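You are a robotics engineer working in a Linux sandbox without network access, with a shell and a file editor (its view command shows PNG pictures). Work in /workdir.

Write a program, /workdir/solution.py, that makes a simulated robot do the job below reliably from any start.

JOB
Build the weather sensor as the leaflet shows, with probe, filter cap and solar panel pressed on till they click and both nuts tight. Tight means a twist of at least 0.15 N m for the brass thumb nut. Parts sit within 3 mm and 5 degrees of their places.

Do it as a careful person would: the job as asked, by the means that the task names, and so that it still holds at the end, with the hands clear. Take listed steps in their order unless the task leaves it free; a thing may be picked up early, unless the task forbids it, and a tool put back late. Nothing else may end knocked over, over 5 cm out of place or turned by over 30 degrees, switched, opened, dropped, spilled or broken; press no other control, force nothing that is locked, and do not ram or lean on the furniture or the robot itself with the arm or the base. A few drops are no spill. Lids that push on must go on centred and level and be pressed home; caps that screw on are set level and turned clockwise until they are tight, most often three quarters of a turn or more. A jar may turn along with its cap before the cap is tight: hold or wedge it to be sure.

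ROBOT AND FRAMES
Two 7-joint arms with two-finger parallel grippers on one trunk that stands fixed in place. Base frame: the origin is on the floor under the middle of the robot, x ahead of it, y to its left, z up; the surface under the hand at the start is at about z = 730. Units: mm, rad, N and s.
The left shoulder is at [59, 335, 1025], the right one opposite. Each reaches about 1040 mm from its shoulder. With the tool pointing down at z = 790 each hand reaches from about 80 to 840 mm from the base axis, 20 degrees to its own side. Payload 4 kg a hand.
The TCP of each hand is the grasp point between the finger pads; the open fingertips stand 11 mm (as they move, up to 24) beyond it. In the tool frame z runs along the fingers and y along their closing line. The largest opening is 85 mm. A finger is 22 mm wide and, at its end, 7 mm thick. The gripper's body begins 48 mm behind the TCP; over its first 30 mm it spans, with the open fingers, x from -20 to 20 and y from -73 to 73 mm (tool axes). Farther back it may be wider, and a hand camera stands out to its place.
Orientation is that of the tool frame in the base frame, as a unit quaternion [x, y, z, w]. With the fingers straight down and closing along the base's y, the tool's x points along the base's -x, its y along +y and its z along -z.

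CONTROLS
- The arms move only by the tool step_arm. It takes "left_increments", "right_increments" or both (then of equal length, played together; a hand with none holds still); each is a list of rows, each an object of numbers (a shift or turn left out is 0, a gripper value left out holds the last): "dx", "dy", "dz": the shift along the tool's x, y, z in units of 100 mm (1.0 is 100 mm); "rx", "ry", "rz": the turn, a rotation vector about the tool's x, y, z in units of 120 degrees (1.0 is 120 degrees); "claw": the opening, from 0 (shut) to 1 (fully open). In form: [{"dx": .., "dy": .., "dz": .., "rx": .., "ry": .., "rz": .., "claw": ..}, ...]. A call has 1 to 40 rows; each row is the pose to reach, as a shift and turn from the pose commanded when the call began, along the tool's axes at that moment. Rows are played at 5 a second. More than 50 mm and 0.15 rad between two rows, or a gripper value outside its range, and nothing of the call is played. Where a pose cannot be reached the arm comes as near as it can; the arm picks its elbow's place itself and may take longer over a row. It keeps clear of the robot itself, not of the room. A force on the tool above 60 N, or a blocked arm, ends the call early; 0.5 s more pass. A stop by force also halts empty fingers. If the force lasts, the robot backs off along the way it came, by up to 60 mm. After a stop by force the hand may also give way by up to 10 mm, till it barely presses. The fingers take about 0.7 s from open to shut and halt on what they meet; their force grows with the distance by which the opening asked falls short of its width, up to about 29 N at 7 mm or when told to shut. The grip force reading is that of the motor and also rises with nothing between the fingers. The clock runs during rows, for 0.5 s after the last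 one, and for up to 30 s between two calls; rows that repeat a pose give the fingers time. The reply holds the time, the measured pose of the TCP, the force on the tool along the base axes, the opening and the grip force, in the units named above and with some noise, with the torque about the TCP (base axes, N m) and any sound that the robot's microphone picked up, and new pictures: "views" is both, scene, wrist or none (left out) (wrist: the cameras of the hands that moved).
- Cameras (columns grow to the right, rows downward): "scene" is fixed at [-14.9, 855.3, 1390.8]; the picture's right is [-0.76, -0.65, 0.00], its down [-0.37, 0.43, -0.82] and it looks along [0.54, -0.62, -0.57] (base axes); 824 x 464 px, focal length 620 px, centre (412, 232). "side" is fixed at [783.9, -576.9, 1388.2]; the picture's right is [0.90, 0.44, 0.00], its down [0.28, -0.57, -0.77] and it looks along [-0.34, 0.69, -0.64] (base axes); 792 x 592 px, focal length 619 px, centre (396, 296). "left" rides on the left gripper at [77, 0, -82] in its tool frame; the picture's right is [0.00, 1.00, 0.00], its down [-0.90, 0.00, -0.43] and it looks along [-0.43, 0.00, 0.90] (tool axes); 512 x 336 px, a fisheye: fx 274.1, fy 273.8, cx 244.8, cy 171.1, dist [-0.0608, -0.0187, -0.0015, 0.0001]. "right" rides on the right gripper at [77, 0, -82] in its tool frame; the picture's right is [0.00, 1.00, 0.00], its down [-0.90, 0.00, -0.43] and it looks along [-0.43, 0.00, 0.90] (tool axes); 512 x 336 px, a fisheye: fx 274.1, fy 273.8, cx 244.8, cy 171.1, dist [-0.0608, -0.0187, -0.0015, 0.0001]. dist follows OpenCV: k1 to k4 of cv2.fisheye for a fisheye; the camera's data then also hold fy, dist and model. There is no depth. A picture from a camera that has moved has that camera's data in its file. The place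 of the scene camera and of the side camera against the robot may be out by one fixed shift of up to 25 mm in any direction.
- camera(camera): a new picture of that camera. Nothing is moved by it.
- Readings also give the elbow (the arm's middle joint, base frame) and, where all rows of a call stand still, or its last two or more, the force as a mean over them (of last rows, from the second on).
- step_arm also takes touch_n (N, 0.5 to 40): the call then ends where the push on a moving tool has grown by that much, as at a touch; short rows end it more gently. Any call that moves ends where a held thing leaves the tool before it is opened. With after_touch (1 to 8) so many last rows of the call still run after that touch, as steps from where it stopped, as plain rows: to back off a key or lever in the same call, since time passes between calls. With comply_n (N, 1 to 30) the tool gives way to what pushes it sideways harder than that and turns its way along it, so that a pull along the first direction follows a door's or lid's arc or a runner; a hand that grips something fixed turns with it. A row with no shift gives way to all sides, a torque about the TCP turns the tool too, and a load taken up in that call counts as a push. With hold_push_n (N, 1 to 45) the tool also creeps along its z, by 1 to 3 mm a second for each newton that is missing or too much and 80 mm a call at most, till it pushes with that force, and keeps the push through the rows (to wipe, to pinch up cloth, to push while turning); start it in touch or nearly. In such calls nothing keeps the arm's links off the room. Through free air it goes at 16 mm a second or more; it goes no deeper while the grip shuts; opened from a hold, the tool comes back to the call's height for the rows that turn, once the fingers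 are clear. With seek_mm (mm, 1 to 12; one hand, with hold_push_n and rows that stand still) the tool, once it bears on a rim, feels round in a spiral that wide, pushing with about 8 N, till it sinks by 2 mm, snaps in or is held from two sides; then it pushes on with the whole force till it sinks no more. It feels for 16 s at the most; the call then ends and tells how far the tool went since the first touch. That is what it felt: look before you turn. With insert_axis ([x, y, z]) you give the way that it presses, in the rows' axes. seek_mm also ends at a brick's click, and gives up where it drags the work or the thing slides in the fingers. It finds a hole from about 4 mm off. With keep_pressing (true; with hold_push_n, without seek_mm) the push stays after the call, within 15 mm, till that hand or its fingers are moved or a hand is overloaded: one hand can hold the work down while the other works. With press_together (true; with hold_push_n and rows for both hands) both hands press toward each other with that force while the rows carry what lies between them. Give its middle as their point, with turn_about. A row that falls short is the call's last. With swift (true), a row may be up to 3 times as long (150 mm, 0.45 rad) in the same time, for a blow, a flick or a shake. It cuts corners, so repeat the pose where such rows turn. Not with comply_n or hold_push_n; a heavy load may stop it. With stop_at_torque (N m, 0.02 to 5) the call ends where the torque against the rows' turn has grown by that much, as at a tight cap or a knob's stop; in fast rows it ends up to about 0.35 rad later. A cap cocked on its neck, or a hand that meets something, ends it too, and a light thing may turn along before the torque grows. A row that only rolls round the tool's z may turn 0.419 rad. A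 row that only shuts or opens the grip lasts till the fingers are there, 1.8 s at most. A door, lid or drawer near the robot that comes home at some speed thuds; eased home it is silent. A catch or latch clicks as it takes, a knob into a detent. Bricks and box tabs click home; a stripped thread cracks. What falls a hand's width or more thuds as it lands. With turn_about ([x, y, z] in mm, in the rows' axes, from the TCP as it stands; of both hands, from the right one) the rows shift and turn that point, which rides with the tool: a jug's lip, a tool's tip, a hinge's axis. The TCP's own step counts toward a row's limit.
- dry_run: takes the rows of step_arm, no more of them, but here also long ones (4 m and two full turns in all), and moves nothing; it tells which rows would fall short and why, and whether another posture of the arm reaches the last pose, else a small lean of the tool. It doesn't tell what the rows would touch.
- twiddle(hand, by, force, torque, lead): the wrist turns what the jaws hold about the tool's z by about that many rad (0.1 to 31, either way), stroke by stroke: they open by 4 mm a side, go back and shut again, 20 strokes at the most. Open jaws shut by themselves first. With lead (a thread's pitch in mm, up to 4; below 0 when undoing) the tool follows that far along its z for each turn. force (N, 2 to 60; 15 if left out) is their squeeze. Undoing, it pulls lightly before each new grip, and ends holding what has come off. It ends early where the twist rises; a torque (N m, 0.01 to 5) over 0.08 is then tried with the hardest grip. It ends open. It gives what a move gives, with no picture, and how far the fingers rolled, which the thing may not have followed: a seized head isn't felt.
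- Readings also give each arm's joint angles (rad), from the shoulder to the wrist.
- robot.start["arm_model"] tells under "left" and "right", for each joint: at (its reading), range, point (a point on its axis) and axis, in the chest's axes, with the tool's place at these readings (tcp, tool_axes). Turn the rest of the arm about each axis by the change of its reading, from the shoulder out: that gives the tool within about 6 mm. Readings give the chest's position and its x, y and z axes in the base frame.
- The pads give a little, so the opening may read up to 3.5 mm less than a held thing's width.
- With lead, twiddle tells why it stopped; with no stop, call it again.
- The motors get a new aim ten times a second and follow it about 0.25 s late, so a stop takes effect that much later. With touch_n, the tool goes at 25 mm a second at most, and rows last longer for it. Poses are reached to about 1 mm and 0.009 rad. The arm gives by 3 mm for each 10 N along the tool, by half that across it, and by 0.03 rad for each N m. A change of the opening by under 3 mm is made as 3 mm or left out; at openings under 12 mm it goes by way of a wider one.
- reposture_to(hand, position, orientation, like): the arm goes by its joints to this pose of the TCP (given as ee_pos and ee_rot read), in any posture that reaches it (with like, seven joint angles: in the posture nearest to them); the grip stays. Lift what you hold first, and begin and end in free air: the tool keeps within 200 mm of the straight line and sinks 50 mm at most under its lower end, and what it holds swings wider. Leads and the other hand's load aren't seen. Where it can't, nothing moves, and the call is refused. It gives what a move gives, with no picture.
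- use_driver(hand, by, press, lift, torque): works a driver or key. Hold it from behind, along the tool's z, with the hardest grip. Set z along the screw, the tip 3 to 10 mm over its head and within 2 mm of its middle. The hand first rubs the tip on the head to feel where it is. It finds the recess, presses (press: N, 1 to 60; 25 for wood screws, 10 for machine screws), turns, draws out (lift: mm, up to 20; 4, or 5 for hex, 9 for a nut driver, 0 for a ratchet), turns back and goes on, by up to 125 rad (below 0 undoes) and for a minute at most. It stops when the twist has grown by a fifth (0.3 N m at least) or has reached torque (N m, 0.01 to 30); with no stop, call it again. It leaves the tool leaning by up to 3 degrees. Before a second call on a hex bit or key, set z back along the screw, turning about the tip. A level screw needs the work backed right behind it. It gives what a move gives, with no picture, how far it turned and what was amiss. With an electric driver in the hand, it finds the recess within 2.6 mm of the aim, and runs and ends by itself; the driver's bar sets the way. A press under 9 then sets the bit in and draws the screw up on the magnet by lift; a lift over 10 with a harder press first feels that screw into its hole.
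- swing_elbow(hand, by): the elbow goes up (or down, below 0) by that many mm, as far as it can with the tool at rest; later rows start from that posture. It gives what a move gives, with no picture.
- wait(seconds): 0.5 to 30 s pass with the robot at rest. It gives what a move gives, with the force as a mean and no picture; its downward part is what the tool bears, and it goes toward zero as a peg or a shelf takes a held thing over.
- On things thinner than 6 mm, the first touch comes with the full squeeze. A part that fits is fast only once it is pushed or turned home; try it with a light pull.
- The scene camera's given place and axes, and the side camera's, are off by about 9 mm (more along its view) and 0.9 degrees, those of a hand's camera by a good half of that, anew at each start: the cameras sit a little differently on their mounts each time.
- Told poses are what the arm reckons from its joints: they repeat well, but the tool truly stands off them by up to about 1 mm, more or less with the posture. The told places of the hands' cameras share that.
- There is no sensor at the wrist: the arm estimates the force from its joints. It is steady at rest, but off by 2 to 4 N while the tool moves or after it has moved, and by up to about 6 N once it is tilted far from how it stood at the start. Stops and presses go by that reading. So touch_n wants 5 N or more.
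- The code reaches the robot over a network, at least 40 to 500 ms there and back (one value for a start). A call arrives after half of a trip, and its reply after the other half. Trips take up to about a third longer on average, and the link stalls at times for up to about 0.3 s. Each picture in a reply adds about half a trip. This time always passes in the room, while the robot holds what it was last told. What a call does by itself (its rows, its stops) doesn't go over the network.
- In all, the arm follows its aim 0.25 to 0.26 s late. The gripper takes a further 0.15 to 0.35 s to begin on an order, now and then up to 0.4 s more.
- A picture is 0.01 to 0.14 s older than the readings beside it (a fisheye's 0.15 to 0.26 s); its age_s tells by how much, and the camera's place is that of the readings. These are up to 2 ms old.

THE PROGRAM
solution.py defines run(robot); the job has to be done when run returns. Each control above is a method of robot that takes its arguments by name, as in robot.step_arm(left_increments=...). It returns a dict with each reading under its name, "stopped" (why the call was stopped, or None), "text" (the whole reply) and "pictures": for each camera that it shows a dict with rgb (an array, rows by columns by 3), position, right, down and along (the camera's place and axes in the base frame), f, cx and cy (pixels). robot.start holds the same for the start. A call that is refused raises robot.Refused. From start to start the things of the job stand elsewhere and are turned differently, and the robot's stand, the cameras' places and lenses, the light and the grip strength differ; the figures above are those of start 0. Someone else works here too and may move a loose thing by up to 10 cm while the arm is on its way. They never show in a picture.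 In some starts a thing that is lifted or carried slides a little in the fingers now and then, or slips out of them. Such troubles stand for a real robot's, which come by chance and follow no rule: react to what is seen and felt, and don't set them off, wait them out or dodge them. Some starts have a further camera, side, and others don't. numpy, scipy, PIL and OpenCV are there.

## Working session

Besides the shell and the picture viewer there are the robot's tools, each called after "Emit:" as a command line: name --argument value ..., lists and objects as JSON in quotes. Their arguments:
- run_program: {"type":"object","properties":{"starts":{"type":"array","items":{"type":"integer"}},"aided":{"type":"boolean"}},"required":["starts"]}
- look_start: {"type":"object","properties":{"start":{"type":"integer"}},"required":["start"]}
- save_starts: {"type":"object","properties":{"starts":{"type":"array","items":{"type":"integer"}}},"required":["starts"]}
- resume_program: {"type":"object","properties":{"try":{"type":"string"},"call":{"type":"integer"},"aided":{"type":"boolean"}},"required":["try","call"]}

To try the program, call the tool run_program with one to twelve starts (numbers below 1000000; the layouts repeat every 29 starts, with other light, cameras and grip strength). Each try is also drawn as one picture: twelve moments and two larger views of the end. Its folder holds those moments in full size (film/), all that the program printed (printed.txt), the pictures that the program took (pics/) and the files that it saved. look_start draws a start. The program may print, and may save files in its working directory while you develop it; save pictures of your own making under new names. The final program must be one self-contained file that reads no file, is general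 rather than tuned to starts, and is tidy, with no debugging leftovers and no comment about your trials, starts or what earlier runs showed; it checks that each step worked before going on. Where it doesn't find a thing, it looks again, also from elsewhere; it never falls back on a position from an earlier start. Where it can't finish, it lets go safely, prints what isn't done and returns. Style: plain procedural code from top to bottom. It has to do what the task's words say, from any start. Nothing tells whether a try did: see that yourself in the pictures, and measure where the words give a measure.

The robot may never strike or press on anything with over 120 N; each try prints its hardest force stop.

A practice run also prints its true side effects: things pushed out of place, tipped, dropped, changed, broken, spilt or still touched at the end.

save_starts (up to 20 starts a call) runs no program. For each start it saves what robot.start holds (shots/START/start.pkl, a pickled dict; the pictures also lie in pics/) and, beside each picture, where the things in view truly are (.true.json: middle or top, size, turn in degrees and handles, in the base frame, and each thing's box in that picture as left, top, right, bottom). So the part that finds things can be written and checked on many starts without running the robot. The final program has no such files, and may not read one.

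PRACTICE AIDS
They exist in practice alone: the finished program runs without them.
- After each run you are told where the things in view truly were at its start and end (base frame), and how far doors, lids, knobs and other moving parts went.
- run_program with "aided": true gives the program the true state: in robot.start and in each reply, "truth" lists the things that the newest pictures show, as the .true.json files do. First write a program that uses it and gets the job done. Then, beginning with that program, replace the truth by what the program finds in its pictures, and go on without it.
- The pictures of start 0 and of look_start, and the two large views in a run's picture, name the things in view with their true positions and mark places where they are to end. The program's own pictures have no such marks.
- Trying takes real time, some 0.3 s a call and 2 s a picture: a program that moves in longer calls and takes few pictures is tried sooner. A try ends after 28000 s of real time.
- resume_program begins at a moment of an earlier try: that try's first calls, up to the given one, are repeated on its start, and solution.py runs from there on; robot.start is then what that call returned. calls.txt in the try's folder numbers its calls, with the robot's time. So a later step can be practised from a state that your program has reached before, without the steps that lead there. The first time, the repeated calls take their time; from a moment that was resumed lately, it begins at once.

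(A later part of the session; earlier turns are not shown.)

```bash
cd /workdir && cat src/50_motion.py src/80_handling.py
```

```text
# ---------------------------------------------------------------- the arms

HANDS = {"left": 1, "right": -1}
OTHER = {"left": "right", "right": "left"}
UPPER_ARM, FOREARM, WRIST_TO_TCP = 420.8, 314.4, 309.5
TRAVEL_Z = TABLE_Z + 185
GIVE = 0.3


def shoulder(job, hand):
    points = np.array(job["start"]["arm_model"][hand]["point"])
    return np.r_[points[0, :2], points[1, 2]] + job["start"]["chest position"]


def arm_frame(job, hand, at, pointing):
    """With the elbow up: the first six joint angles, and the tool's axes where the seventh is zero."""
    wrist = at - WRIST_TO_TCP * pointing - shoulder(job, hand)
    span, bearing = norm(wrist), math.atan2(wrist[1], wrist[0])
    bend = math.acos(max(-1, min(1, (span ** 2 - UPPER_ARM ** 2 - FOREARM ** 2) / (2 * UPPER_ARM * FOREARM))))
    dip = math.acos(wrist[2] / span) - math.atan2(FOREARM * math.sin(bend), UPPER_ARM + FOREARM * math.cos(bend))
    forearm = turn("z", math.degrees(bearing)) @ turn("y", math.degrees(dip + bend))
    x, y, z = pointing @ forearm[:3, :3]
    twist, flex = math.atan(y / (x + 1e-12)), math.copysign(math.atan2(math.hypot(x, y), z), x)
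    axes = forearm @ turn("z", math.degrees(twist)) @ turn("y", math.degrees(flex)) @ turn("z", 180)
    return [-HANDS[hand] * bearing, dip, 0.0, bend, HANDS[hand] * twist, flex], axes


def posture(job, hand, tool):
    joints, axes = arm_frame(job, hand, tool[:3, 3], tool[:3, 2])
    return np.array(joints + [HANDS[hand] * math.radians(heading(axes.T @ tool))])


def stance(job, hand, at, roll, pointing=-UP):
    """The tool pose at a point with the seventh joint at roll, leaning outward as far as the reach asks."""
    at = np.array(at, float)
    outward = unit((at - shoulder(job, hand)) * [1, 1, 0])
    for lean in np.arange(0, 1.2, 0.01):
        joints, axes = arm_frame(job, hand, at, unit(pointing + lean * outward))
        if joints[3] >= 0.55:
            break
    return frame(at) @ axes @ turn("z", HANDS[hand] * math.degrees(roll))


def rest_place(job, hand):
    return shoulder(job, hand) + [320, 110 * HANDS[hand], -10]


def strain(job, hand, tool):
    """How awkward a tool pose is for an arm; infinite where it is out of reach or too near the resting hand."""
    _, _, _, bend, twist, flex, roll = posture(job, hand, tool)
    apart = norm((carry(tool, np.outer([0, -150, -310], UP)) - rest_place(job, OTHER[hand]))[:, :2], axis=1).min()
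    if not (0.42 < bend < 2.4 and abs(flex) < 1.9 and abs(roll) < 2.6 and apart > 230):
        return math.inf
    near_limits = np.maximum(0, [0.7 - bend, bend - 1.9, 0.3 - abs(flex), abs(roll) - 1.8])
    return near_limits @ [8, 6, 8, 2] + 0.1 * abs(roll) + abs(twist)


def tool_pose(job, hand):
    reply = job["reply"]
    return frame(reply[hand + "_ee_pos"], Rotation.from_quat(reply[hand + "_ee_rot"]).as_matrix())


def play(job, hand, poses, opening=None, **options):
    """Send the tool through poses, one row each, and keep track of the pose that is commanded and of clicks.

    Opening is the width of the fingers for the first row, or a list with a width or None for each row.
    """
    rows = []
    for pose in poses:
        step = to_step(inv(job["aim"][hand]) @ pose) / np.repeat([100, math.radians(120)], 3)
        rows.append(dict(zip(("dx", "dy", "dz", "rx", "ry", "rz"), step.tolist())))
    for row, width in zip(rows, opening if isinstance(opening, list) else [opening]):
        if width is not None:
            row["claw"] = float(np.clip(width / 85, 0, 1))
    reply = job["reply"] = job["robot"].step_arm(**{hand + "_increments": rows}, **options)
    job["clicked"] |= bool(re.search(r"heard:.*(snap|click)", reply["text"]))
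    reached = tool_pose(job, hand)
    off = to_step(inv(poses[-1]) @ reached)
    fell_short = norm(off[:3]) > 2.5 + GIVE * 1.5 * options.get("touch_n", 0) or norm(off[3:]) > 0.02
    if reply["stopped"] and "on the row's line" in reply["text"]:
        in_first_row = "row 1 " in reply["stopped"] or np.allclose(poses[0], poses[-1])
        start, end = (job["aim"][hand], poses[0]) if in_first_row else (poses[0], poses[-1])
        line = to_step(inv(start) @ end)
        reached = start @ from_step(line * ((inv(start) @ reached)[:3, 3] @ line[:3]) / (line[:3] @ line[:3] + 1e-6))
    elif "hold_push_n" in options and not reply["stopped"]:
        reached = reached @ shift(z=GIVE * reply[hand + "_force"][2])
    elif not (reply["stopped"] or fell_short or "out of reach" in reply["text"]):
        reached = poses[-1]
    job["aim"][hand] = reached
    return reply


def between(start, end, pace, turning=0.145):
    """Poses along a straight line, the end included, that are no further apart than a row may be."""
    step = to_step(inv(start) @ end)
    count = max(1, math.ceil(norm(step[:3]) / pace), math.ceil(norm(step[3:]) / turning))
    return [start @ from_step(step * (i + 1) / count) for i in range(count)]


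def move(job, hand, goal, pace=35.0, rest=0, **options):
    """Move in a straight line, by pace mm a row, and stand still for some rows."""
    pace = max(pace, norm(goal[:3, 3] - job["aim"][hand][:3, 3]) / (39 - rest))
    return play(job, hand, between(job["aim"][hand], goal, pace) + [goal] * rest, **options)


def unhindered(reply):
    if reply["stopped"]:
        raise RuntimeError(f"a move was stopped: {reply['stopped']}")
    return reply


def rise(job, hand, by, **options):
    return unhindered(move(job, hand, shift(z=by) @ job["aim"][hand], pace=20, **options))


def lower(job, hand, goal, heights, force):
    """Go straight down through some heights over goal till the tool touches; tell whether it did."""
    reply = play(job, hand, [shift(z=height) @ goal for height in heights], touch_n=force)
    if reply["stopped"] and "as much as was asked" in reply["text"]:
        return True
    unhindered(reply)
    return False


def reposture(job, hand, goal, onward):
    """Go to goal by the joints, with the wrist flexed to the side that suits the onward pose."""
    joints = posture(job, hand, goal)
    flipped = joints - [0, 0, 0, 0, math.copysign(math.pi, joints[4]), 2 * joints[5], math.copysign(math.pi, joints[6])]
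    like = min(joints, flipped, key=lambda angles: norm(angles - posture(job, hand, onward)))
    reply = job["reply"] = job["robot"].reposture_to(
        hand=hand, position=goal[:3, 3].tolist(), orientation=Rotation.from_matrix(goal[:3, :3]).as_quat().tolist(),
        like=like.tolist())
    job["aim"][hand] = tool_pose(job, hand) if reply["stopped"] else goal
    unhindered(reply)


def aloft(job, hand, tool):
    """A tool pose raised clear of everything on the table, and drawn in if the reach asks for that."""
    wrist = carry(tool, -WRIST_TO_TCP * UP) - shoulder(job, hand)
    height = max(wrist[2], TRAVEL_Z + WRIST_TO_TCP * (1 - tool[2, 2]) / 2 - shoulder(job, hand)[2])
    drawn_in = min(1, math.sqrt(720 ** 2 - height ** 2) / norm(wrist[:2]))
    return frame(np.r_[wrist[:2] * drawn_in, height] - wrist) @ tool


def travel(job, hand, goal, **options):
    """Go up, across by the joints, and down to goal."""
    raised, over_goal = aloft(job, hand, job["aim"][hand]), aloft(job, hand, goal)
    if raised[2, 3] > job["aim"][hand][2, 3] + 10:
        unhindered(move(job, hand, raised))
    stops = (raised[:3, 3] + over_goal[:3, 3]) / 2, raised[:3, 3]
    detours = [[stance(job, hand, (*stop[:2], TRAVEL_Z), posture(job, hand, goal)[6] / 2)] for stop in stops]
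    for detour in [[], *detours]:
        if norm(to_step(inv(job["aim"][hand]) @ over_goal) * np.repeat([1, 100], 3)) < 15:
            break
        with contextlib.suppress(job["robot"].Refused):
            for pose in detour:
                reposture(job, hand, pose, pose)
            reposture(job, hand, over_goal, goal)
    else:
        unhindered(move(job, hand, over_goal))
    return unhindered(move(job, hand, goal, **options))


def park(job, hand):
    """Take a hand out of the way, unless it is there."""
    if norm(job["aim"][hand][:3, 3] - rest_place(job, hand)) > 10:
        travel(job, hand, stance(job, hand, rest_place(job, hand), 0.8))


# ---------------------------------------------------------------- taking and setting down


def forget(job, part):
    job["loose"] = [other for other in job["loose"] if other is not part]


def lose(job, part):
    """Give up a part's place, and keep in mind where to look for it."""
    forget(job, part)
    job["lost"][part["kind"]] = middle(part)


def same_place(kind, a, b):
    off, centre = inv(a) @ b, SHAPES[kind]["middle"]
    turned = abs(heading(off)) if kind in KEYED and a[2, 2] > 0.9 else 0
    return norm(carry(off, centre) - centre) < 2.5 and angle(off[:3, 2], UP) < 8 and turned < 8


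def refit(job, views, part):
    """A part that was found from afar, fitted to close views of it."""
    kind, others = part["kind"], scene(job, part)
    standing = abs(part["pose"][2, 2]) > 0.9999
    freedom = STANDING if standing else LOOSE
    seen = best_fit(job, views, part, others, freedom, NEARBY[:5])
    if kind in STRIPES:
        seen = best_fit(job, views, right_way_round(job, views, seen, others), others, freedom, NEARBY[:5])
    if not standing or (seen["score"] < 0.45 and len(views) > 1):
        seen = settle(job, views, seen, others)
    if kind == "probe":
        freedom = STANDING if seen["pose"][2, 2] > 0.9999 else LOOSE
        seen = best_spin(job, views, seen, others, freedom, range(-84, 96, 12))
    return dict(seen, score=support(job, views[-1:], seen, others))


def inspect(job, part, way):
    """Hover over a part and fit it anew. Tell whether it lies as the way of taking it assumes."""
    hand, kind, views = way["hand"], part["kind"], part.get("views", [])[-2:]
    park(job, OTHER[hand])
    hover = shift(z=HOVER) @ way["pose"] @ way["hold"]["grip"]
    if not views and (part["pose"][2, 2] < 0.9999 or kind in ("probe", "nut")):
        roll = posture(job, hand, hover)[6]
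        views.append(look_at(job, hand, middle(part), roll - math.copysign(1.5, roll)))
    try:
        travel(job, hand, hover, opening=way["hold"]["spread"], rest=2, views="wrist")
    except RuntimeError:
        lose(job, part)
        raise
    views.append(view_of(job, hand))
    seen = refit(job, views, part)
    note('inspect',kind,views,[seen],scene(job,part),'%.2f'%seen["score"],delta(part["pose"],seen["pose"]))
    if seen["score"] < FAINT.get(kind, 0.35):
        lose(job, part)
        raise RuntimeError(f"the {kind} is not where it was")
    as_assumed = same_place(kind, part["pose"], seen["pose"])
    way["pose"] = seen["pose"] @ inv(part["pose"]) @ way["pose"]
    if kind in ROUND and abs(seen["pose"][2, 2]) < 0.995:
        way["pose"] = min(levelled(seen), key=lambda pose: norm(pose - way["pose"]))
    part.update(seen, views=views)
    return as_assumed


def grasp(job, part, way):
    """Take hold of the part below the hand, and lift it."""
    hand, hold, grip = way["hand"], way["hold"], way["pose"] @ way["hold"]["grip"]
    lose(job, part)
    start = grip @ shift(z=-hold.get("slide", 0))
    unhindered(move(job, hand, shift(z=HOVER - 8) @ start))
    if lower(job, hand, start, np.linspace(HOVER - 13, 0, 10), 9) and job["aim"][hand][2, 3] > start[2, 3] + 3:
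        raise RuntimeError(f"the fingers met something on the way to the {part['kind']}")
    if "slide" in hold:
        move(job, hand, grip, pace=4, touch_n=9)
    tool = tool_pose(job, hand)
    opening = play(job, hand, [job["aim"][hand]] * 2, opening=0)[hand + "_opening"]
    note('grasp',opening,delta(grip,tool))
    if not hold["width"] - 4 < opening < hold["width"] + 2:
        raise RuntimeError(f"the fingers shut to {opening:.0f} mm on the {part['kind']}")
    off = to_step(inv(tool) @ grip) * [1, 0, 1, 0, 1, 0]
    job["held"] = dict(kind=part["kind"], hand=hand, hold=dict(hold, grip=hold["grip"] @ inv(from_step(off))))
    del job["lost"][part["kind"]]
    rise(job, hand, 6 if part["kind"] == "foot" else HOVER)


def load(job):
    """The held part, where it is now."""
    held = job["held"]
    return dict(kind=held["kind"], pose=tool_pose(job, held["hand"]) @ inv(held["hold"]["grip"]))


def release(job):
    """Let go; the part counts as lost until its place is confirmed."""
    held = job["held"]
    lose(job, load(job))
    job["held"] = None
    play(job, held["hand"], [job["aim"][held["hand"]]] * 2, opening=held["hold"]["spread"])


def set_down(job, goal):
    hand, kind, hold = job["held"]["hand"], job["held"]["kind"], job["held"]["hold"]
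    tool = goal @ hold["grip"]
    if kind == "foot":
        move(job, hand, shift(z=6) @ tool, pace=4, touch_n=8)
        lower(job, hand, job["aim"][hand], np.arange(-1.5, -10, -1.5), 5)
    else:
        travel(job, hand, shift(z=25) @ tool, rest=1)
        lower(job, hand, tool, [20, 15, 11, 8, *np.arange(6, -4, -1.5)], 6)
    note('set down',delta(tool,tool_pose(job,hand)))
    release(job)
    topples = kind not in ROUND and goal[2, 2] < 0.9
    if topples:
        # The fingers are stood up as they draw back, so that the part doesn't hang on to the lower one.
        tip, away = carry(job["aim"][hand], fingertip(0) * UP), -tool[:3, 2] * [1, 1, 0]
        swing = frame(tip + 50 * away + 5 * UP) @ from_step([0, 0, 0, *0.8 * np.cross(away, UP)]) @ frame(-tip)
        move(job, hand, swing @ job["aim"][hand], pace=4, opening=max(36, hold["spread"]), touch_n=15)
    rise(job, hand, 50)
    if kind != "foot" and not topples:
        del job["lost"][kind]
        job["loose"].append(dict(kind=kind, pose=goal))


def recover(job):
    """After a mishap: set down what is still held, and get both hands clear."""
    held = job["held"]
    if held:
        job["reply"] = job["robot"].wait(seconds=1)
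        if job["reply"][held["hand"] + "_opening"] < 2:
            lose(job, load(job))
            job["held"] = None
        else:
            way = plan(job, load(job), None, dict(held, pose=load(job)["pose"]))
            spot = free_spots(job, relief(job, None), load(job))[0]
            straight_down = stance(job, held["hand"], (*spot, BOARD_Z + 28), 0.0) @ inv(held["hold"]["grip"])
            set_down(job, way["goal"] if way else straight_down)
    for hand in HANDS:
        if job["aim"][hand][2, 3] < TRAVEL_Z - 10:
            if job["reply"][hand + "_grip_force"] > 5:
                play(job, hand, [job["aim"][hand]] * 2, opening=job["reply"][hand + "_opening"] + 9)
            move(job, hand, aloft(job, hand, job["aim"][hand]), pace=15)
```

```bash
cd /workdir && cat src/90_building.py
```

```text
# ---------------------------------------------------------------- building

DECK = 13.2
# Each step of the leaflet: the part, and its seat in the foot's axes.
STEPS = [("probe", shift(z=11)), ("cap", shift(z=43.5))]
for deck in (32.5, 53, 73.5):
    STEPS += [("plate", shift(z=deck - DECK)), ("spacer", shift(-ROD_X, 0, deck)), ("spacer", shift(ROD_X, 0, deck))]
STEPS += [("roof", shift(z=94 - DECK)), ("nut", shift(-ROD_X, 0, 94)), ("nut", shift(ROD_X, 0, 94)),
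          ("panel", shift(z=94))]
# How far above its seat a pressed part begins to enter, and a nut meets the thread.
PRESSED = {"probe": 9, "cap": 11.5, "panel": 12}
THREAD = 6.0
# The degrees that the fingers can turn a nut beside the roof's socket, and the twist (N m) that it is tightened to.
STROKE, TWIST = 70, 0.27
# The turns that use up the thread, and the squeeze (N) with which the fingers slip before the foot turns along.
TURNS, SQUEEZE = 6.7, 28
AROUND_NUT = 27.5
# Where to tap with a part for its hole, in the tool's axes.
TAPS = [shift()] + [shift(*radius * turn("z", around)[:3, 0]) for radius, step in ((0.9, 60), (1.8, 30))
                    for around in sorted(range(0, 360, step), key=lambda degrees: abs(math.sin(math.radians(degrees))))]
ON_ROD = [0.6, 0.6, 3, 0.01, 0.01, 0.02]
# Where a part may have slid to between the fingers, in the tool's axes.
SLIDES = [shift(x, 0, z) @ turn("y", tilt) for x in (0, -3, 3) for z in (0, 4, 8, 12) for tilt in (0, -7, 7)]


def entry_height(kind, seat):
    return PRESSED.get(kind, ROD_TOP - seat[2, 3] - (DECK - 2.5 if kind in SQUARES else 0))


def check_grip(job, view):
    """Measure how the held part sits between the fingers."""
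    held, part, axes = job["held"], load(job), view["tool"][:3, :3]
    kind, others = held["kind"], scene(job)
    spin = 0.1 if kind == "probe" else 0.005
    seen = best_fit(job, [view], part, others, [0.02, 0.5, 1, 0.003, 0.005, spin], NEARBY[:1], axes)
    if seen["score"] < 0.55:
        slid = best_fit(job, [view], part, others, [3, 0.5, 2, 0.003, 0.03, spin], SLIDES, axes)
        seen = slid if slid["score"] > 1.25 * seen["score"] + 0.03 else seen
    if kind == "probe":
        seen = best_spin(job, [view], seen, others, [0.02, 0.02, 0.02, 0.001, 0.001, spin], range(-18, 19, 6), axes)
        seen["score"] = support(job, [view], seen, others)
    note('grip',[view],[seen],[],'%.2f'%seen["score"],delta(frame(middle(part),axes),seen["pose"]@inv(part["pose"])@frame(middle(part),axes)))
    if seen["score"] > FAINT.get(kind, 0.3):
        held.update(hold=dict(held["hold"], grip=inv(seen["pose"]) @ view["tool"]), checked=True)
    if not held.get("checked") or angle(held["hold"]["grip"][:3, 2], -UP) > 6:
        raise RuntimeError(f"the {kind} sits askew between the fingers")


def aim_at_seat(job, seat, wary):
    """Bring the held part just over its seat, and return the tool's pose with the part seated."""
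    held = job["held"]
    hand, kind, entry = held["hand"], held["kind"], entry_height(held["kind"], seat)
    clear = max(ROD_TOP - seat[2, 3], entry) + 20

    def over_seat(height):
        return shift(z=height) @ job["foot"]["pose"] @ seat @ held["hold"]["grip"]

    # From aside, the probe shows against the white foot, and a plate leaves the foot in sight.
    aside = shift(60, 20) if kind == "probe" else shift(-70 if kind in SQUARES and wary else 0)
    travel(job, hand, over_seat(clear) @ aside, rest=2, views="wrist")
    check_grip(job, view_of(job, hand))
    if kind not in SQUARES or wary:
        check_foot(job, dict(view_of(job, hand), load=load(job)))
    if aside[0, 3]:
        unhindered(move(job, hand, over_seat(clear), rest=1))
    if clear > entry + 20 or wary:
        unhindered(move(job, hand, over_seat(entry + 6), pace=5, touch_n=10, rest=2, views="wrist"))
        if kind != "probe":
            check_grip(job, view_of(job, hand))
        if kind not in SQUARES:
            check_foot(job, dict(view_of(job, hand), load=load(job)))
    unhindered(move(job, hand, over_seat(entry + 4), pace=8))
    return over_seat(0)


def insert(job, seated, entry, taps):
    """Tap about till the held part enters, lower it to its seat and press it if need be. Tell whether it went on."""
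    hand, kind = job["held"]["hand"], job["held"]["kind"]
    rest, job["clicked"] = THREAD if kind == "nut" else 0, False
    # Plugs slide in over their chamfers under a firmer tap.
    force = 11 if kind in ("probe", "panel") else 6

    def height():
        return tool_pose(job, hand)[2, 3] - seated[2, 3]

    for tap in taps:
        touched = lower(job, hand, seated @ tap, np.arange(entry + 3, entry - 4.8 - GIVE * force, -1), force)
        note('tap',tap[:2,3].round(1),touched,round(height()-entry,1))
        if height() < entry - (1.5 if kind == "nut" else 3.5):
            break
    else:
        return False
    for _ in range(3):
        heights = [height() - 1]
        while heights[-1] > rest - 7:
            heights.append(heights[-1] - (4.5 if heights[-1] > rest + 7 else 1.5))
        touched = lower(job, hand, seated @ tap, heights, 6)
        note('down',touched,round(height(),1),'of',round(entry,1))
        if height() < rest + 4.5:
            break
    if touched and kind in PRESSED:
        for force in (18, 27):
            if not job["clicked"] and height() > -3:
                play(job, hand, [job["aim"][hand]] * 8, hold_push_n=force)
                note('pressed',force,round(height(),1))
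    return touched and height() < rest + 7


def on_seat(job, views, kind, seat):
    """A part as the views show it on its seat or on the way down to it; None where they don't."""
    part = dict(kind=kind, pose=job["foot"]["pose"] @ seat)
    heights = [shift(z=z) for z in np.arange(0, entry_height(kind, seat), 3)]
    for offsets in (heights[:3], heights):
        seen = best_fit(job, views, part, scene(job), ON_ROD, offsets)
        seen["height"] = (middle(seen) - middle(part))[2]
        note('on seat',views,[seen],scene(job),'%.2f'%seen["score"],delta(part["pose"],seen["pose"]))
        if seen["score"] > FAINT.get(kind, 0.35) and seen["height"] > -3:
            return seen
    return None


def confirm(job, views, kind, seat):
    """Tell whether the views show the part in its place; if so, it counts as built on from here."""
    seen = on_seat(job, views, kind, seat)
    if seen is None:
        return False
    del job["lost"][kind]
    if kind != "nut" and seen["height"] > PRESSED.get(kind, 3):
        job["loose"].append(seen)
        return False
    job["foot"]["riders"].append(dict(kind=kind, pose=seat))
    if kind == "nut":
        job["foot"]["riders"][-1].update(pose=seat @ shift(z=THREAD), turns=0, stops=[], pinch=6)
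    return True


def put_on(job, seat):
    """Put the held part on its seat, let go, and tell whether it is there."""
    hand, kind = job["held"]["hand"], job["held"]["kind"]
    for attempt, spin in enumerate((0, 0, 3, -3) if kind == "probe" else (0, 0)):
        seated = aim_at_seat(job, seat, attempt + job["mishaps"] > 0) @ turn("z", spin)
        if insert(job, seated, entry_height(kind, seat), TAPS if attempt and not spin else TAPS[:7]):
            break
    else:
        raise RuntimeError(f"the {kind} does not go on")
    release(job)
    rise(job, hand, max(50, ROD_TOP - seat[2, 3] + 10), rest=2, views="wrist")
    view = view_of(job, hand)
    check_foot(job, view, dict(kind=kind, pose=seat))
    return confirm(job, [view], kind, seat)


def look_at_nut(job, seat):
    """Look at the last nut from above. Return the tool's pose for a grip on it beside the socket, and its height."""
    hand, foot = job["builder"], job["foot"]
    grips = [turn("z", yaw) @ holds("nut")[0]["grip"] for yaw in (0, 180)]
    grip = min(grips, key=lambda pose: abs(posture(job, hand, foot["pose"] @ seat @ pose)[6]))
    above = shift(z=45) @ foot["pose"] @ seat @ grip
    travel(job, hand, above, opening=AROUND_NUT + 4, rest=2, views="wrist")
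    view = view_of(job, hand)
    check_foot(job, view)
    nut = dict(kind="nut", pose=foot["pose"] @ seat)
    seen = best_fit(job, [view], nut, [], ON_ROD, [shift(z=z) for z in (0, 3, 6)])
    off = (inv(nut["pose"]) @ seen["pose"])[:3, 3]
    note('nut',[view],[seen],[],'%.2f'%seen["score"],off.round(1))
    if seen["score"] < 0.3:
        raise RuntimeError("the nut is not seen on its rod")
    return nut["pose"] @ shift(*off[:2] / 2) @ grip, off[2]


def spin_nut(job, nut, centre):
    """Give a nut that still runs free five quick strokes."""
    poses = [centre @ turn("z", STROKE * sixths / 6) for sixths in (1, -1, -3, -3, -1, 1, 3, 3)]
    unhindered(play(job, job["builder"], poses * 5, opening=([None] * 3 + [0] + [None] * 3 + [AROUND_NUT]) * 5))
    nut["turns"] += 5 * STROKE / 360
    note('quick',job["reply"][job["builder"]+'_force'],(tool_pose(job,job["builder"])-centre)[:3,3].round(1),job["reply"]['time'])


def try_nut(job, nut, centre):
    """Give a nut one stroke, and keep in mind whether its twist stopped that early."""
    hand, start, end = job["builder"], centre @ turn("z", -STROKE / 2), centre @ turn("z", STROKE / 2)
    back = [job["aim"][hand]] + between(job["aim"][hand], start, 10, 0.4) + [start]
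    openings = [AROUND_NUT] + [None] * (len(back) - 2) + [HOLDS["nut"][0] - nut["pinch"]]
    reply = unhindered(play(job, hand, back + [start], opening=openings, swift=True))
    if reply[hand + "_opening"] < HOLDS["nut"][0] - 3:
        raise RuntimeError("the fingers missed the nut")
    nut["pinch"] = np.clip(nut["pinch"] + (SQUEEZE - reply[hand + "_grip_force"]) / 6, 4, 12)
    note('pinch','%.1f'%nut["pinch"],reply[hand+"_grip_force"],reply[hand+"_opening"])
    # The arm's own friction can feel like a tight nut, so the twist only counts once the thread is used up.
    twist = TWIST if nut["turns"] > TURNS else 2 * TWIST
    # The push keeps the foot from turning along.
    reply = play(job, hand, [start] + between(start, end, 10, 0.35), hold_push_n=10, stop_at_torque=twist)
    turned = heading(inv(start) @ tool_pose(job, hand))
    nut["turns"] += turned / 360
    nut["stops"].append(bool(reply["stopped"]) and turned < STROKE / 2)
    note('stroke','%.0f'%turned,'%.2f'%nut["turns"],(tool_pose(job,hand)-centre)[:3,3].round(1),reply[hand+'_force'],reply[hand+'_wrist_torque'][2],reply['time'])


def is_tight(nut):
    """Whether a nut stops nearly every stroke or, where the fingers slip first, has had turns to spare."""
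    return (nut["turns"] > TURNS and sum(nut["stops"][-4:]) >= 3) or nut["turns"] > TURNS + 2


def tighten(job, seat):
    """Look at the last nut, and tell whether it is tight and down. If not, turn it on by some strokes."""
    place_foot(job)
    hand, nut = job["builder"], job["foot"]["riders"][-1]
    centre, height = look_at_nut(job, seat)
    if is_tight(nut):
        if height < THREAD - 1:
            return True
        nut.update(turns=THREAD, stops=[])
        raise RuntimeError("the nut is not down yet")
    unhindered(move(job, hand, shift(z=20) @ centre))
    unhindered(move(job, hand, centre, pace=5, touch_n=9))
    if nut["turns"] < THREAD - 1:
        for _ in range(3):
            spin_nut(job, nut, centre)
    else:
        for _ in range(7):
            if not is_tight(nut):
                try_nut(job, nut, centre)
        play(job, hand, [job["aim"][hand]], opening=AROUND_NUT)
    nut["pose"] = seat @ shift(z=max(0, THREAD - nut["turns"]))
    return False


def push_home(job):
    """Press on the last part with the shut fingertips, and tell whether it clicked or is at its seat."""
    place_foot(job)
    hand, rider = job["builder"], job["foot"]["riders"][-1]
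    top = job["foot"]["pose"] @ rider["pose"] @ frame(2 * SHAPES[rider["kind"]]["middle"] + fingertip(0) * UP)
    tool = min((top @ turn(axis, 180) for axis in "xy"), key=lambda pose: strain(job, hand, pose))
    travel(job, hand, shift(z=20) @ tool, opening=0, rest=4)
    lower(job, hand, tool, np.arange(18, -5, -2), 6)
    play(job, hand, [job["aim"][hand]] * 12, hold_push_n=32)
    height = tool_pose(job, hand)[2, 3] - tool[2, 3]
    note('pushed',round(height,1),job["clicked"])
    rise(job, hand, 60)
    if not job["clicked"] and abs(height) > 1.5:
        raise RuntimeError(f"the {rider['kind']} does not click home")
    return True


def place_foot(job):
    """Find the foot again if it is lost, and draw it in if a rod is out of reach. Tell whether all is well."""
    if "foot" in job["lost"]:
        find_foot_again(job)
    foot = job["foot"]
    rods = carry(foot["pose"], [(-ROD_X, 0, 0), (ROD_X, 0, 0)])
    if foot["riders"] or norm((rods - shoulder(job, job["builder"]))[:, :2], axis=1).max() < ROD_REACH + 3:
        return True
    fetch(job, [foot], None)
    return False


def fetch(job, parts, seat):
    """Move one of some parts to its seat or nearer; failing that, a part in its way. Tell whether one is seated."""
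    neighbours = [other for other in job["loose"]
                  if 1 < norm(middle(other) - middle(parts[0])) < SHAPES[other["kind"]]["radius"] + 100]
    neighbours.sort(key=lambda other: clearance([other], middle(parts[0])[None])[0])
    for part, goal in [(part, seat) for part in parts] + [(other, None) for other in neighbours if job["mishaps"] > 1]:
        way = plan(job, part, None if goal is None else job["foot"]["pose"] @ goal)
        if way:
            break
    else:
        lose(job, parts[0])
        raise RuntimeError(f"there is no way to take the {parts[0]['kind']}")
    note('PLAN',part["kind"],middle(part).round(),'tilt %.0f'%angle(part["pose"][:3,2],UP),way["hand"],way["purpose"],'lean',way["hold"]["lean"],'cost %.1f'%way["cost"])
    if not inspect(job, part, way):
        return False
    grasp(job, part, way)
    if way["purpose"] == "seat":
        return put_on(job, inv(job["foot"]["pose"]) @ way["goal"])
    set_down(job, way["goal"])
    return False


def seek_lost(job, kind, seat):
    """Look for the lost parts, and tell whether the one that is due turned out to be on its seat."""
    for lost, around in [entry for entry in job["lost"].items() if entry[0] != "foot"]:
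        views = []
        if norm((around - middle(job["foot"]))[:2]) < 130:
            views = foot_views(job, (-0.7, 0.9))
            with contextlib.suppress(RuntimeError):
                check_foot(job, views[-1], dict(kind=kind, pose=seat))
            if lost == kind and confirm(job, views, kind, seat):
                return True
        if lost in job["lost"]:
            job["loose"] += search(job, lost, around, views)
            del job["lost"][lost]
    return False


def on_sensor(job, part):
    """Whether a loose part lies on the sensor or leans on it."""
    return abs(carry(inv(job["foot"]["pose"]), middle(part))[:2]).max() < (100 if part["kind"] in SQUARES else 58)


def bring(job, kind, seat):
    """Do the next thing that it takes to get a part of a kind on its seat, and tell whether it is there."""
    if "foot" in job["lost"]:
        with contextlib.suppress(RuntimeError):
            find_foot_again(job)
    # A fallen part may be what hides the foot, so it is sought and taken away even while the foot is not found.
    if "foot" in job["lost"] and missing(job, [kind]):
        job["lost"].setdefault(kind, middle(job["foot"]))
    if seek_lost(job, kind, seat):
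        return True
    for part in job["loose"]:
        if on_sensor(job, part):
            return fetch(job, [part], seat if part["kind"] == kind and "foot" not in job["lost"] else None)
    if not place_foot(job):
        return False
    parts = [part for part in job["loose"] if part["kind"] == kind]
    if not parts:
        search_everywhere(job, kind)
        return False
    parts.sort(key=lambda part: norm(middle(part) - middle(job["foot"])) - 300 * ("views" in part))
    return fetch(job, parts, seat)


def take_off(job, keep):
    """Lift the last part off the rods and set it aside; tell whether as few are left on the foot as are to be kept."""
    riders = job["foot"]["riders"]
    seek_lost(job, *STEPS[len(riders)])
    place_foot(job)
    if len(riders) <= keep:
        return True
    part = dict(members(job["foot"])[-1], on_rods=True)
    riders.pop()
    lose(job, part)
    return fetch(job, [part], None)


def persist(job, action, *args):
    """Repeat an action till it tells that it is done, getting the hands clear after each mishap."""
    job.update(mishaps=0, surveys=0)
    for _ in range(30):
        try:
            if job["troubled"]:
                recover(job)
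            job["troubled"] = False
            if action(job, *args):
                return
        except (RuntimeError, job["robot"].Refused) as mishap:
            print(f"Trying again: {mishap}.")
            job.update(mishaps=job["mishaps"] + 1, troubled=True)
            if job["mishaps"] > 8:
                break
    raise LookupError("too much went wrong")


def install(job, kind, seat):
    persist(job, bring, kind, seat)
    if kind in PRESSED and not job["clicked"]:
        persist(job, push_home)
    if kind == "nut":
        persist(job, tighten, seat)
    job["clicked"] = False


def build(job):
    """Go through the steps. If one gets stuck while the shield is loose, open it: a part may have fallen in."""
    riders, opened_at = job["foot"]["riders"], []
    while len(riders) < len(STEPS):
        step = job["done"] = len(riders)
        try:
            install(job, *STEPS[step])
        except LookupError as reason:
            if step in opened_at or step < 3 or riders[-1]["kind"] in ("nut", "panel"):
                raise
            print(f"Opening the shield again, as {reason}.")
            opened_at.append(step)
            while len(riders) > 2:
                persist(job, take_off, len(riders) - 1)
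                job["done"] = len(riders)
            job["lost"][STEPS[step][0]] = middle(job["foot"])


def run(robot):
    job = dict(robot=robot, start=robot.start, reply=robot.start, aim={}, mount={}, loose=[], lost={}, held=None,
               done=0, troubled=False, clicked=False)
    for hand in HANDS:
        lens = robot.start["pictures"][hand]
        left, _, right = np.linalg.svd(np.c_[lens["right"], lens["down"], lens["along"]])
        job["aim"][hand] = tool_pose(job, hand)
        job["mount"][hand] = inv(job["aim"][hand]) @ frame(lens["position"], left @ right)
    try:
        persist(job, take_stock)
        build(job)
        print("The weather sensor is built.")
    except LookupError as reason:
        print(f"Stopped, as {reason}. Not done: {', '.join(kind for kind, _ in STEPS[job['done']:])}.")
    try:
        recover(job)
        for hand in HANDS:
            park(job, hand)
    except (RuntimeError, robot.Refused) as mishap:
        print(f"The hands are not clear: {mishap}.")
```

```bash
cd /workdir && cat src/60_planning.py src/20_models.py
```

```text
# ---------------------------------------------------------------- choosing how to hold a part

ROUND = ("probe", "cap", "spacer", "nut")
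HOVER = 55.0
ROD_REACH = 688.0
# A part is moved to lie, to stand or to its seat, in that order.
NEXT = {"lie": "stand", "stand": "seat"}
KEYED = ("foot", "probe", "plate", "roof", "panel")
# The width between the fingers when they close along the part's y and along its x, and how low on it they reach.
HOLDS = {"foot": (17.5, 20.7, 12.5), "plate": (61, 45, 14.5), "roof": (34.7, 22.7, 15), "panel": (70, 40, 11),
         "probe": (16, 16, 15), "cap": (16, 16, 5), "spacer": (12.5, 12.5, 9), "nut": (22.8, 22.8, 7)}


@functools.cache
def holds(kind, cramped=False):
    """The ways to hold a part, the easiest first; where it is cramped there are more, with the fingers less open.

    Grip is the tool's pose in the part's axes, lean its angle to the part's axis, spread the opening it comes with.
    """
    top, deep, found = 2 * SHAPES[kind]["middle"][2], HOLDS[kind][2], []
    leans, lows, sideways = (10, 20, 30, 40), (deep,), (0,)
    if kind in ROUND:
        leans = (10, 20, 30, 38, 52, 60, 90) + ((120, 128, 142, 150) if kind in ("nut", "cap") else ())
        lows, sideways = (deep, max(deep + 3, 11), 1.5), (0, -3, 3, -6, 6)
        if cramped:
            leans, lows = sorted({*leans, 75, 105, 120}), (*lows, 25 if kind == "probe" else -5)
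    if kind in ("plate", "roof"):
        leans, sideways = range(10, 70, 10), (0, -8, 8)
    if kind == "panel":
        leans, lows, sideways = (15, 30, 38, 52, 60, 70, 80, 90), (deep, 3), (0, -8, 8)
    band = np.arange(*{"nut": (4, 14), "probe": (10, 32)}.get(kind, (0, top)), 0.5)
    for lean, low, side in itertools.product((0, *leans, *np.negative(leans)), lows, sideways):
        above = low + 11 * abs(math.sin(math.radians(lean)))
        tip = shift(side, 0, above if abs(lean) <= 90 else top - above) @ turn("y", 180 + lean)
        on_pad = carry(inv(tip), np.outer(band, UP))
        covered = 0.5 * ((on_pad[:, 2] < 0) & (abs(on_pad[:, 0]) < 11)).sum()
        cost = abs(lean) / 15 + abs(side) / 3 + (low != deep) + max(0, 8 - covered)
        for yaw in range(0, 360, 15 if kind in ROUND else 90) if covered > 2.5 else ():
            width, askew = HOLDS[kind][yaw % 180 != 0], kind == "probe" and yaw % 180 != 0
            found.append(dict(grip=turn("z", yaw) @ tip @ shift(z=-fingertip(width)), width=width, yaw=yaw, lean=lean,
                              cost=cost + 2 * askew, square=lean == 0 and side == 0 and low >= deep))
    # A round part that lies close along something else can only be taken by its two ends.
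    offsets = ((0, HOLDS[kind][0] / 2 - 2), (-5, 1), (5, 1), (-7, -1.5), (7, -1.5)) if kind in ROUND else ()
    for (side, depth), yaw, roll in itertools.product(offsets, range(0, 360, 15), (-90, 90)):
        tip = shift(z=top / 2) @ turn("z", yaw) @ turn("y", 90) @ turn("z", roll) @ shift(side, 0, depth)
        found.append(dict(grip=tip @ shift(z=-fingertip(top)), width=top, yaw=yaw, lean=90, cost=11 + abs(side),
                          square=False))
    # A plate or roof that lies upside down is taken by its sloping wall, which the fingers slide onto.
    for yaw, roll in itertools.product(range(0, 360, 90), (-90, 90)) if kind in ("plate", "roof") else ():
        rim = turn("z", yaw) @ shift(SHAPES[kind]["hull"][:, 0].max() - 1.7, 0, 1.4) @ turn("y", -49) @ turn("z", roll)
        found.append(dict(grip=rim @ shift(z=10 - fingertip(4)), width=4, yaw=yaw, lean=131, cost=9, square=False,
                          slide=13))
    # A panel that lies upside down is taken by its plug.
    for yaw, lean in itertools.product(range(0, 360, 90), (130, 140, 148, -140, -148)) if kind == "panel" else ():
        width = 18 if yaw % 180 else 30
        tip = turn("z", yaw) @ shift(z=14 - 11 * abs(math.sin(math.radians(lean)))) @ turn("y", 180 + lean)
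        found.append(dict(grip=tip @ shift(z=-fingertip(width)), width=width, yaw=yaw, lean=lean, cost=8, square=False))
    for hold in found:
        hold["spread"] = round(hold["width"] + (7 if cramped else 12 if hold["width"] < 30 else 14))
    return sorted(found, key=lambda hold: hold["cost"])


def scene(job, without=None):
    """The board and all the parts whose places are known."""
    parts = [job["board"], job["foot"]] + job["loose"]
    return [member for part in parts if part is not without for member in members(part)]


def relief(job, without):
    """Maps of the height of all that a hand must keep off, widened by nothing, by a little and by more."""
    area = grid(job["board"]["pose"][:3, 3], (900, 1400), 1.0)
    heights = backdrop(job, area)
    for part in scene(job, without):
        cells = np.maximum(carry(part["pose"], SHAPES[part["kind"]]["hull"]) - area[0, 0], 12).astype(int)
        window = tuple(slice(low - 12, high + 12) for low, high in zip(cells.min(0)[:2], cells.max(0)))
        tops = ground([part], area[window])
        if part["kind"] == "plate" and without and without["kind"] in SQUARES and without["pose"][2, 2] < 0.87:
            # The edge that a part leans on lies inside that part's hollow.
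            tops[ground([without], area[window]) > TABLE_Z] = TABLE_Z
        heights[window] = np.maximum(heights[window], tops)
    discs = [cv2.getStructuringElement(cv2.MORPH_ELLIPSE, (size, size)) for size in (3, 7, 17)]
    return area[0, 0], np.dstack([cv2.dilate(heights, disc) for disc in discs])


def crowding(heights, points):
    """How closely the things of a relief stand around the points; infinite where they would touch."""
    corner, maps = heights
    cells = np.clip((points - corner)[:, :2].round().astype(int), 0, np.array(maps.shape[:2]) - 1)
    touches = (maps[cells[:, 0], cells[:, 1]] > points[:, 2:] - 0.1).any(0)
    return math.inf if touches[0] else 3 * touches[1] + 1.5 * touches[2]


def effort(job, heights, hand, hold, pose, above):
    """The cost of bringing a hand down from some mm above to hold a part at a pose."""
    tool = pose @ hold["grip"]
    cost = strain(job, hand, tool)
    if cost < math.inf:
        cost = max(cost, strain(job, hand, shift(z=above) @ tool))
        cost += crowding(heights, carry(tool, hand_points(hold["spread"])))
    return cost


def levelled(part):
    """A round part's pose, spun so that its y axis is level; a spacer's with either end on top."""
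    pose, kind = part["pose"], part["kind"]
    if kind in ROUND and abs(pose[2, 2]) < 0.995:
        pose = pose @ turn("z", math.degrees(math.atan2(pose[2, 1], pose[2, 0])))
    ends = [pose, turned_over(dict(part, pose=pose))["pose"]] if kind == "spacer" else [pose]
    return [end for end in ends if kind != "spacer" or end[2, 2] > -0.3]


def free_spots(job, heights, part):
    """Places on the board, in easy reach of the building hand, where a part can be set down and taken again."""
    radius = norm(SHAPES[part["kind"]]["hull"][:, :2], axis=1).max()
    corner, maps = heights
    to_edge = cv2.distanceTransform((abs(maps[..., 0] - BOARD_Z) < 2).astype(np.uint8), cv2.DIST_L2, 5)[::5, ::5]
    to_thing = cv2.distanceTransform((maps[..., 0] < BOARD_Z + 2).astype(np.uint8), cv2.DIST_L2, 5)[::5, ::5]
    places = corner[:2] + 5 * np.dstack(np.indices(to_edge.shape))
    reach = norm(places - shoulder(job, job["builder"])[:2], axis=2)
    way = norm(places - middle(part)[:2], axis=2)
    if part["kind"] == "foot":
        room = to_edge > 0.9 * radius
        scores = -way - 3 * np.maximum(0, reach + ROD_X - ROD_REACH + 5)
    else:
        room = (to_edge > max(35, 0.55 * radius)) & (to_thing > 0.82 * radius)
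        to_foot = norm(places - middle(job["foot"])[:2], axis=2)
        scores = 3 * np.minimum(to_thing, max(60, radius + 12)) + np.minimum(to_foot, 190)
        scores -= 0.3 * way + 3 * np.maximum(0, reach - 670)
    scores = np.where(room, scores + 1000, -1)
    return [places[row, column] for _, row, column in peaks(scores[None], 24, 4) if scores[row, column] > 0]


def ways_to_pick(job, heights, part, purpose, cramped=False, count=200):
    """The easiest ways to take hold of a part that also allow what is to be done with it. Mishaps shuffle them."""
    picks, chance = [], np.random.default_rng(job["mishaps"])
    purpose = "seat" if "on_rods" in part else purpose
    for hold, pose in itertools.product(holds(part["kind"], cramped), levelled(part)):
        fits = {"seat": hold["square"], "stand": abs(hold["lean"]) <= 60, "lie": abs(hold["lean"]) > 45}[purpose]
        _, askew, pointing = pose[2] @ hold["grip"][:, :3]
        level = part["kind"] in SQUARES or abs(askew) < 0.22 + 0.05 * job["mishaps"]
        if fits and level and pointing < -0.45 and len(picks) < count:
            for hand in [job["builder"]] if purpose == "seat" else HANDS:
                cost = hold["cost"] + 8 * abs(askew) + effort(job, heights, hand, hold, pose, HOVER)
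                cost += max(0, job["mishaps"] - 1) * chance.random()
                picks += [dict(hand=hand, hold=hold, pose=pose, cost=cost)] if cost < math.inf else []
    return sorted(picks, key=lambda pick: pick["cost"])[:60]


def goals(job, heights, part, seat, purpose):
    """The poses that a part may be brought to for a purpose, each with the cost of going on from there."""
    kind = part["kind"]
    if purpose == "seat":
        yaws = range(0, 360, 180 if kind in KEYED else 15)
        return [] if seat is None else [(seat @ turn("z", yaw), 0) for yaw in yaws]
    tipped, found = turn("y", 90) @ frame(-SHAPES[kind]["middle"]), []
    if kind not in ROUND:
        # Let go like this, on one edge, it topples the right way up.
        edge = shift(SHAPES[kind]["hull"][:, 0].max())
        tipped = edge @ turn("y", 66) @ inv(edge)
    for rank, spot in enumerate(free_spots(job, heights, part)):
        for yaw in [heading(part["pose"])] if kind == "foot" else range(0, 360, 30):
            pose = shift(*spot, BOARD_Z) @ turn("z", yaw)
            if purpose == "lie":
                pose = pose @ shift(z=-carry(tipped, SHAPES[kind]["hull"])[:, 2].min()) @ tipped
            picks = ways_to_pick(job, heights, dict(kind=kind, pose=pose), NEXT[purpose], count=6)
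            if purpose == "stand" and kind in KEYED:
                # At the seat, the rods leave the fingers room only across their line.
                picks = [pick for pick in picks if pick["hold"]["yaw"] % 180 == 0]
            onward = picks[0]["cost"] if picks else 30
            found.append((pose, rank + onward + crowding(heights, carry(pose, SHAPES[kind]["hull"]) + 2 * UP)))
    return found


def plan(job, part, seat, given=None):
    """The best hand, hold and goal for a part: its seat if one grip gets it there, or else a better place to lie."""
    heights, best = relief(job, part), dict(cost=math.inf)
    for cramped, purpose in itertools.product((False, True), ("seat", "stand", "lie")):
        picks = [dict(given, cost=0)] if given else ways_to_pick(job, heights, part, purpose, cramped)
        for pick, (goal, onward) in itertools.product(picks, picks and goals(job, heights, part, seat, purpose)):
            for spin in (-pick["hold"]["yaw"], 180 - pick["hold"]["yaw"]) if purpose == "lie" else (0,):
                pose, cost = goal @ turn("z", spin), pick["cost"] + onward
                if cost < best["cost"]:
                    above = max(50, (BOARD_Z + ROD_TOP + 14 - pose[2, 3]) * (purpose == "seat"))
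                    cost += effort(job, heights, pick["hand"], pick["hold"], shift(z=1.5) @ pose, above)
                if cost < best["cost"]:
                    cost += 0.3 * norm(to_step(inv(pick["pose"]) @ pose)[3:])
                    best = min(best, dict(pick, cost=cost, goal=pose), key=lambda way: way["cost"])
        if best["cost"] < math.inf:
            return dict(best, purpose=purpose)
    return None


# ---------------------------------------------------------------- shapes
# Every thing is a few boxes and round pieces that stand along its z axis.

TABLE_Z = 730.0
BOARD_Z = TABLE_Z + 10.8
TABLE_SIZE = np.array([820.0, 1190.0])
BOARD_SIZE = np.array([320.0, 796.0])
ROD_X = 34.0
ROD_TOP = 106.0
COLOURS = ("dark", "blue", "brass")


def piece(form, colour, z, size, top_size=None, at=(0, 0), rounded=0, mark=False):
    """A box or a round piece between two heights. A mark is only an outline: a hole's rim or a print."""
    sizes = [np.broadcast_to(s, 2) / 2 for s in (size, size if top_size is None else top_size)]
    return dict(shape=form, colour=colour, z=np.broadcast_to(z, 2), halves=sizes, at=np.array(at),
                rounded=rounded, mark=mark)


def rings(solid, count):
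    """The corners of a piece's lower and upper outline."""
    around = np.arange(count) * 2 * math.pi / count
    corners = np.c_[np.cos(around), np.sin(around)]
    if solid["shape"] == "box":
        corners = np.array([[1, 1], [-1, 1], [-1, -1], [1, -1]])
    return [np.c_[corners * half + solid["at"], np.full(len(corners), z)]
            for half, z in zip(solid["halves"], solid["z"])]


def dotted(start, end, gap, margin=0.0):
    """Rows of point and direction along a straight edge."""
    length = norm(end - start) - 2 * margin
    count = max(1, round(length / gap))
    along = margin + (np.arange(count) + 0.5) / count * length
    return np.c_[start + along[:, None] * unit(end - start), np.tile(unit(end - start), (count, 1))]


def outside(planes, points):
    """How far each point lies outside the nearest piece; below zero it is inside."""
    return ((planes[..., :3] @ points.T) - planes[..., 3:]).max(axis=1).min(axis=0)


def shape(solids, gap):
    """Edge points, bounding planes and coloured surface points of a list of pieces."""
    edges, marks, planes, skin = [], [np.zeros((0, 6))], [], []
    for solid in solids:
        girth = 2 * math.pi * solid["halves"][0].mean()
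        step = min(gap, girth / 16)
        low, high = rings(solid, round(girth / step))
        lines = marks if solid["mark"] else edges
        for ring in (high,) if solid["mark"] else (low, high):
            if solid["shape"] == "round":
                lines.append(np.c_[ring, unit(np.roll(ring, -1, 0) - np.roll(ring, 1, 0))])
            else:
                lines += [dotted(ring[i - 1], ring[i], step, solid["rounded"] + 0.5) for i in range(4)]
        if solid["mark"]:
            continue
        if solid["shape"] == "box" and not solid["rounded"]:
            edges += [dotted(a, b, step) for a, b in zip(low, high)]
        low, high = rings(solid, 12)
        normals = unit(np.cross(np.roll(low, -1, 0) - low, high - low))
        sides = np.tile(np.c_[normals, (normals * low).sum(1)], (12 // len(low), 1))
        planes.append(np.vstack([sides, [0, 0, -1, -solid["z"][0]], [0, 0, 1, solid["z"][1]]]))
        if solid["colour"]:
            for share in (0.08, 0.5, 0.92):
                ring = low + share * (high - low)
                ring = np.vstack([ring, (ring + np.roll(ring, 1, 0)) / 2]) if len(ring) == 4 else ring
                ring -= 0.15 * (ring - ring.mean(0))
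                skin.append(np.c_[ring, np.full(len(ring), COLOURS.index(solid["colour"]))])
    edges = np.vstack(edges)
    centre = UP * (edges[:, 2].min() + edges[:, 2].max()) / 2
    rounds = [s for s in solids if s["shape"] == "round" and not s["mark"]]
    hull = [dotted(a, b, 5)[:, :3] for s in rounds for a, b in zip(*rings(s, 6))]
    hull = np.vstack([edges[:, :3]] + hull)
    return dict(edges=edges, marks=np.vstack(marks), planes=np.array(planes), skin=np.vstack(skin) if skin else None,
                gap=gap, rounds=rounds, hull=hull, middle=centre, radius=norm(hull - centre, axis=1).max())


def on_both_rods(*args, **kwargs):
    return [piece(*args, at=(x, 0), **kwargs) for x in (-ROD_X, ROD_X)]


SHAPES = {
    "board": shape([piece("box", None, (0, BOARD_Z - TABLE_Z), BOARD_SIZE)], 10),
    "foot": shape([piece("box", None, (0, 8), 116, rounded=10), piece("box", None, (8, 11), 88, rounded=6),
                   piece("box", None, (11, 20), (20.7, 17.5)), piece("box", None, 20, (16.7, 13.5), mark=True)]
                  + on_both_rods("round", None, (11, 30), 12.5) + on_both_rods("round", None, (30, 105), 5), 4),
    "rod tips": shape(on_both_rods("round", None, (ROD_TOP - 0.1, ROD_TOP), 4.2), 1.5),
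    "plate": shape([piece("box", None, (0, 2.8), 112, rounded=1), piece("box", None, (2.8, 13.2), 112, 88),
                    piece("box", None, (13.2, 22.2), (45, 61)), piece("box", None, 22.2, (40, 56), mark=True)]
                   + on_both_rods("round", None, 13.2, 6.6, mark=True), 4),
    "roof": shape([piece("box", None, (0, 2.8), 124, rounded=1), piece("box", None, (2.8, 13.4), 124, 100),
                   piece("box", None, (13.4, 25.4), (22.7, 34.7)), piece("box", None, 25.4, (18.7, 30.7), mark=True)]
                  + on_both_rods("round", None, 13.4, 6.2, mark=True), 4),
    "probe": shape([piece("box", "blue", (0, 10), (16, 13)), piece("round", "blue", (10, 31.5), 15.7),
                    piece("round", "dark", (31.5, 44), 9.6), piece("box", None, 44.2, 3.8, mark=True)], 1.5),
    "cap": shape([piece("round", "brass", (0, 19.5), 16), piece("round", None, 0, 10.4, mark=True)], 1.5),
    "spacer": shape([piece("round", "dark", (0, 18), 12.5)]
                    + [piece("round", None, z, 6.2, mark=True) for z in (0, 18)], 1.5),
    "nut": shape([piece("round", None, (0, 4), 12), piece("round", "brass", (4, 14), 22.8)]
                 + [piece("round", None, z, bore, mark=True) for z, bore in ((0, 7.2), (14, 5.7))], 1.5),
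    "panel": shape([piece("box", None, (0, 16), (18, 30)), piece("box", "dark", (16, 22), (40, 70))]
                   + [piece("box", None, 22, (17.6, 15.7), at=(x, y), mark=True)
                      for x in (-9.4, 9.4) for y in (-25.35, -8.45, 8.45, 25.35)], 4),
}


def fingertip(opening):
    """How far the fingertips stand beyond the TCP."""
    return float(np.interp(opening, [0, 15, 30, 45, 60, 72, 85], [24, 24.1, 23.3, 21.6, 18.9, 15.6, 11]))


def hand_pieces(opening):
    """The gripper in the tool's axes; the last piece is its camera."""
    tip, half = fingertip(opening), opening / 2
    solids = [piece("box", None, (-100, -48), (40, 152)), piece("box", None, (-150, -80), (108, 90), at=(-8, 0)),
              piece("round", None, (-310, -150), 110)]
    for side in (-1, 1):
        solids += [piece("box", None, (tip - 8, tip), (22, 7), at=(0, side * (half + 3.5))),
                   piece("box", None, (tip - 38, tip - 8), (22, 13), at=(0, side * (half + 6.5))),
                   piece("box", None, (-48, tip - 38), (34, 36), at=(0, side * (half + 18)))]
    return solids + [piece("box", None, (-130, -79), (46, 50), at=(82, 0))]


@functools.cache
def hand_shape(opening):
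    return shape(hand_pieces(opening), 12)


@functools.cache
def hand_points(opening):
    """Points all over the side of the gripper that faces the work, and over what the fingers sweep as they shut."""
    points = [hand_shape(opening)["hull"]]
    for solid in hand_pieces(opening) + hand_pieces(max(0, opening - 11))[3:9:3]:
        gap = 3 if solid["z"][1] > -10 else 5.5
        spans = [at + np.linspace(-half, half, math.ceil(2 * half / gap) + 1)
                 for at, half in zip(solid["at"], solid["halves"][1])]
        if solid["shape"] == "box":
            points.append(np.array(list(itertools.product(*spans, solid["z"][1:]))))
    return np.vstack(points)


def moved_planes(pose, planes):
    normals = planes[..., :3] @ pose[:3, :3].T
    return np.concatenate([normals, planes[..., 3:] + normals @ pose[:3, 3:]], axis=-1)


def members(part):
    """A part and those that are built on it (its riders), each with its pose in the base frame."""
    riders = [dict(kind=part["kind"], pose=np.eye(4))] + part.get("riders", [])
    return [dict(kind=rider["kind"], pose=part["pose"] @ rider["pose"]) for rider in riders]


def middle(part):
    return carry(part["pose"], SHAPES[part["kind"]]["middle"])


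def turned_over(part):
    return dict(part, pose=part["pose"] @ frame(2 * SHAPES[part["kind"]]["middle"]) @ turn("x", 180))
```

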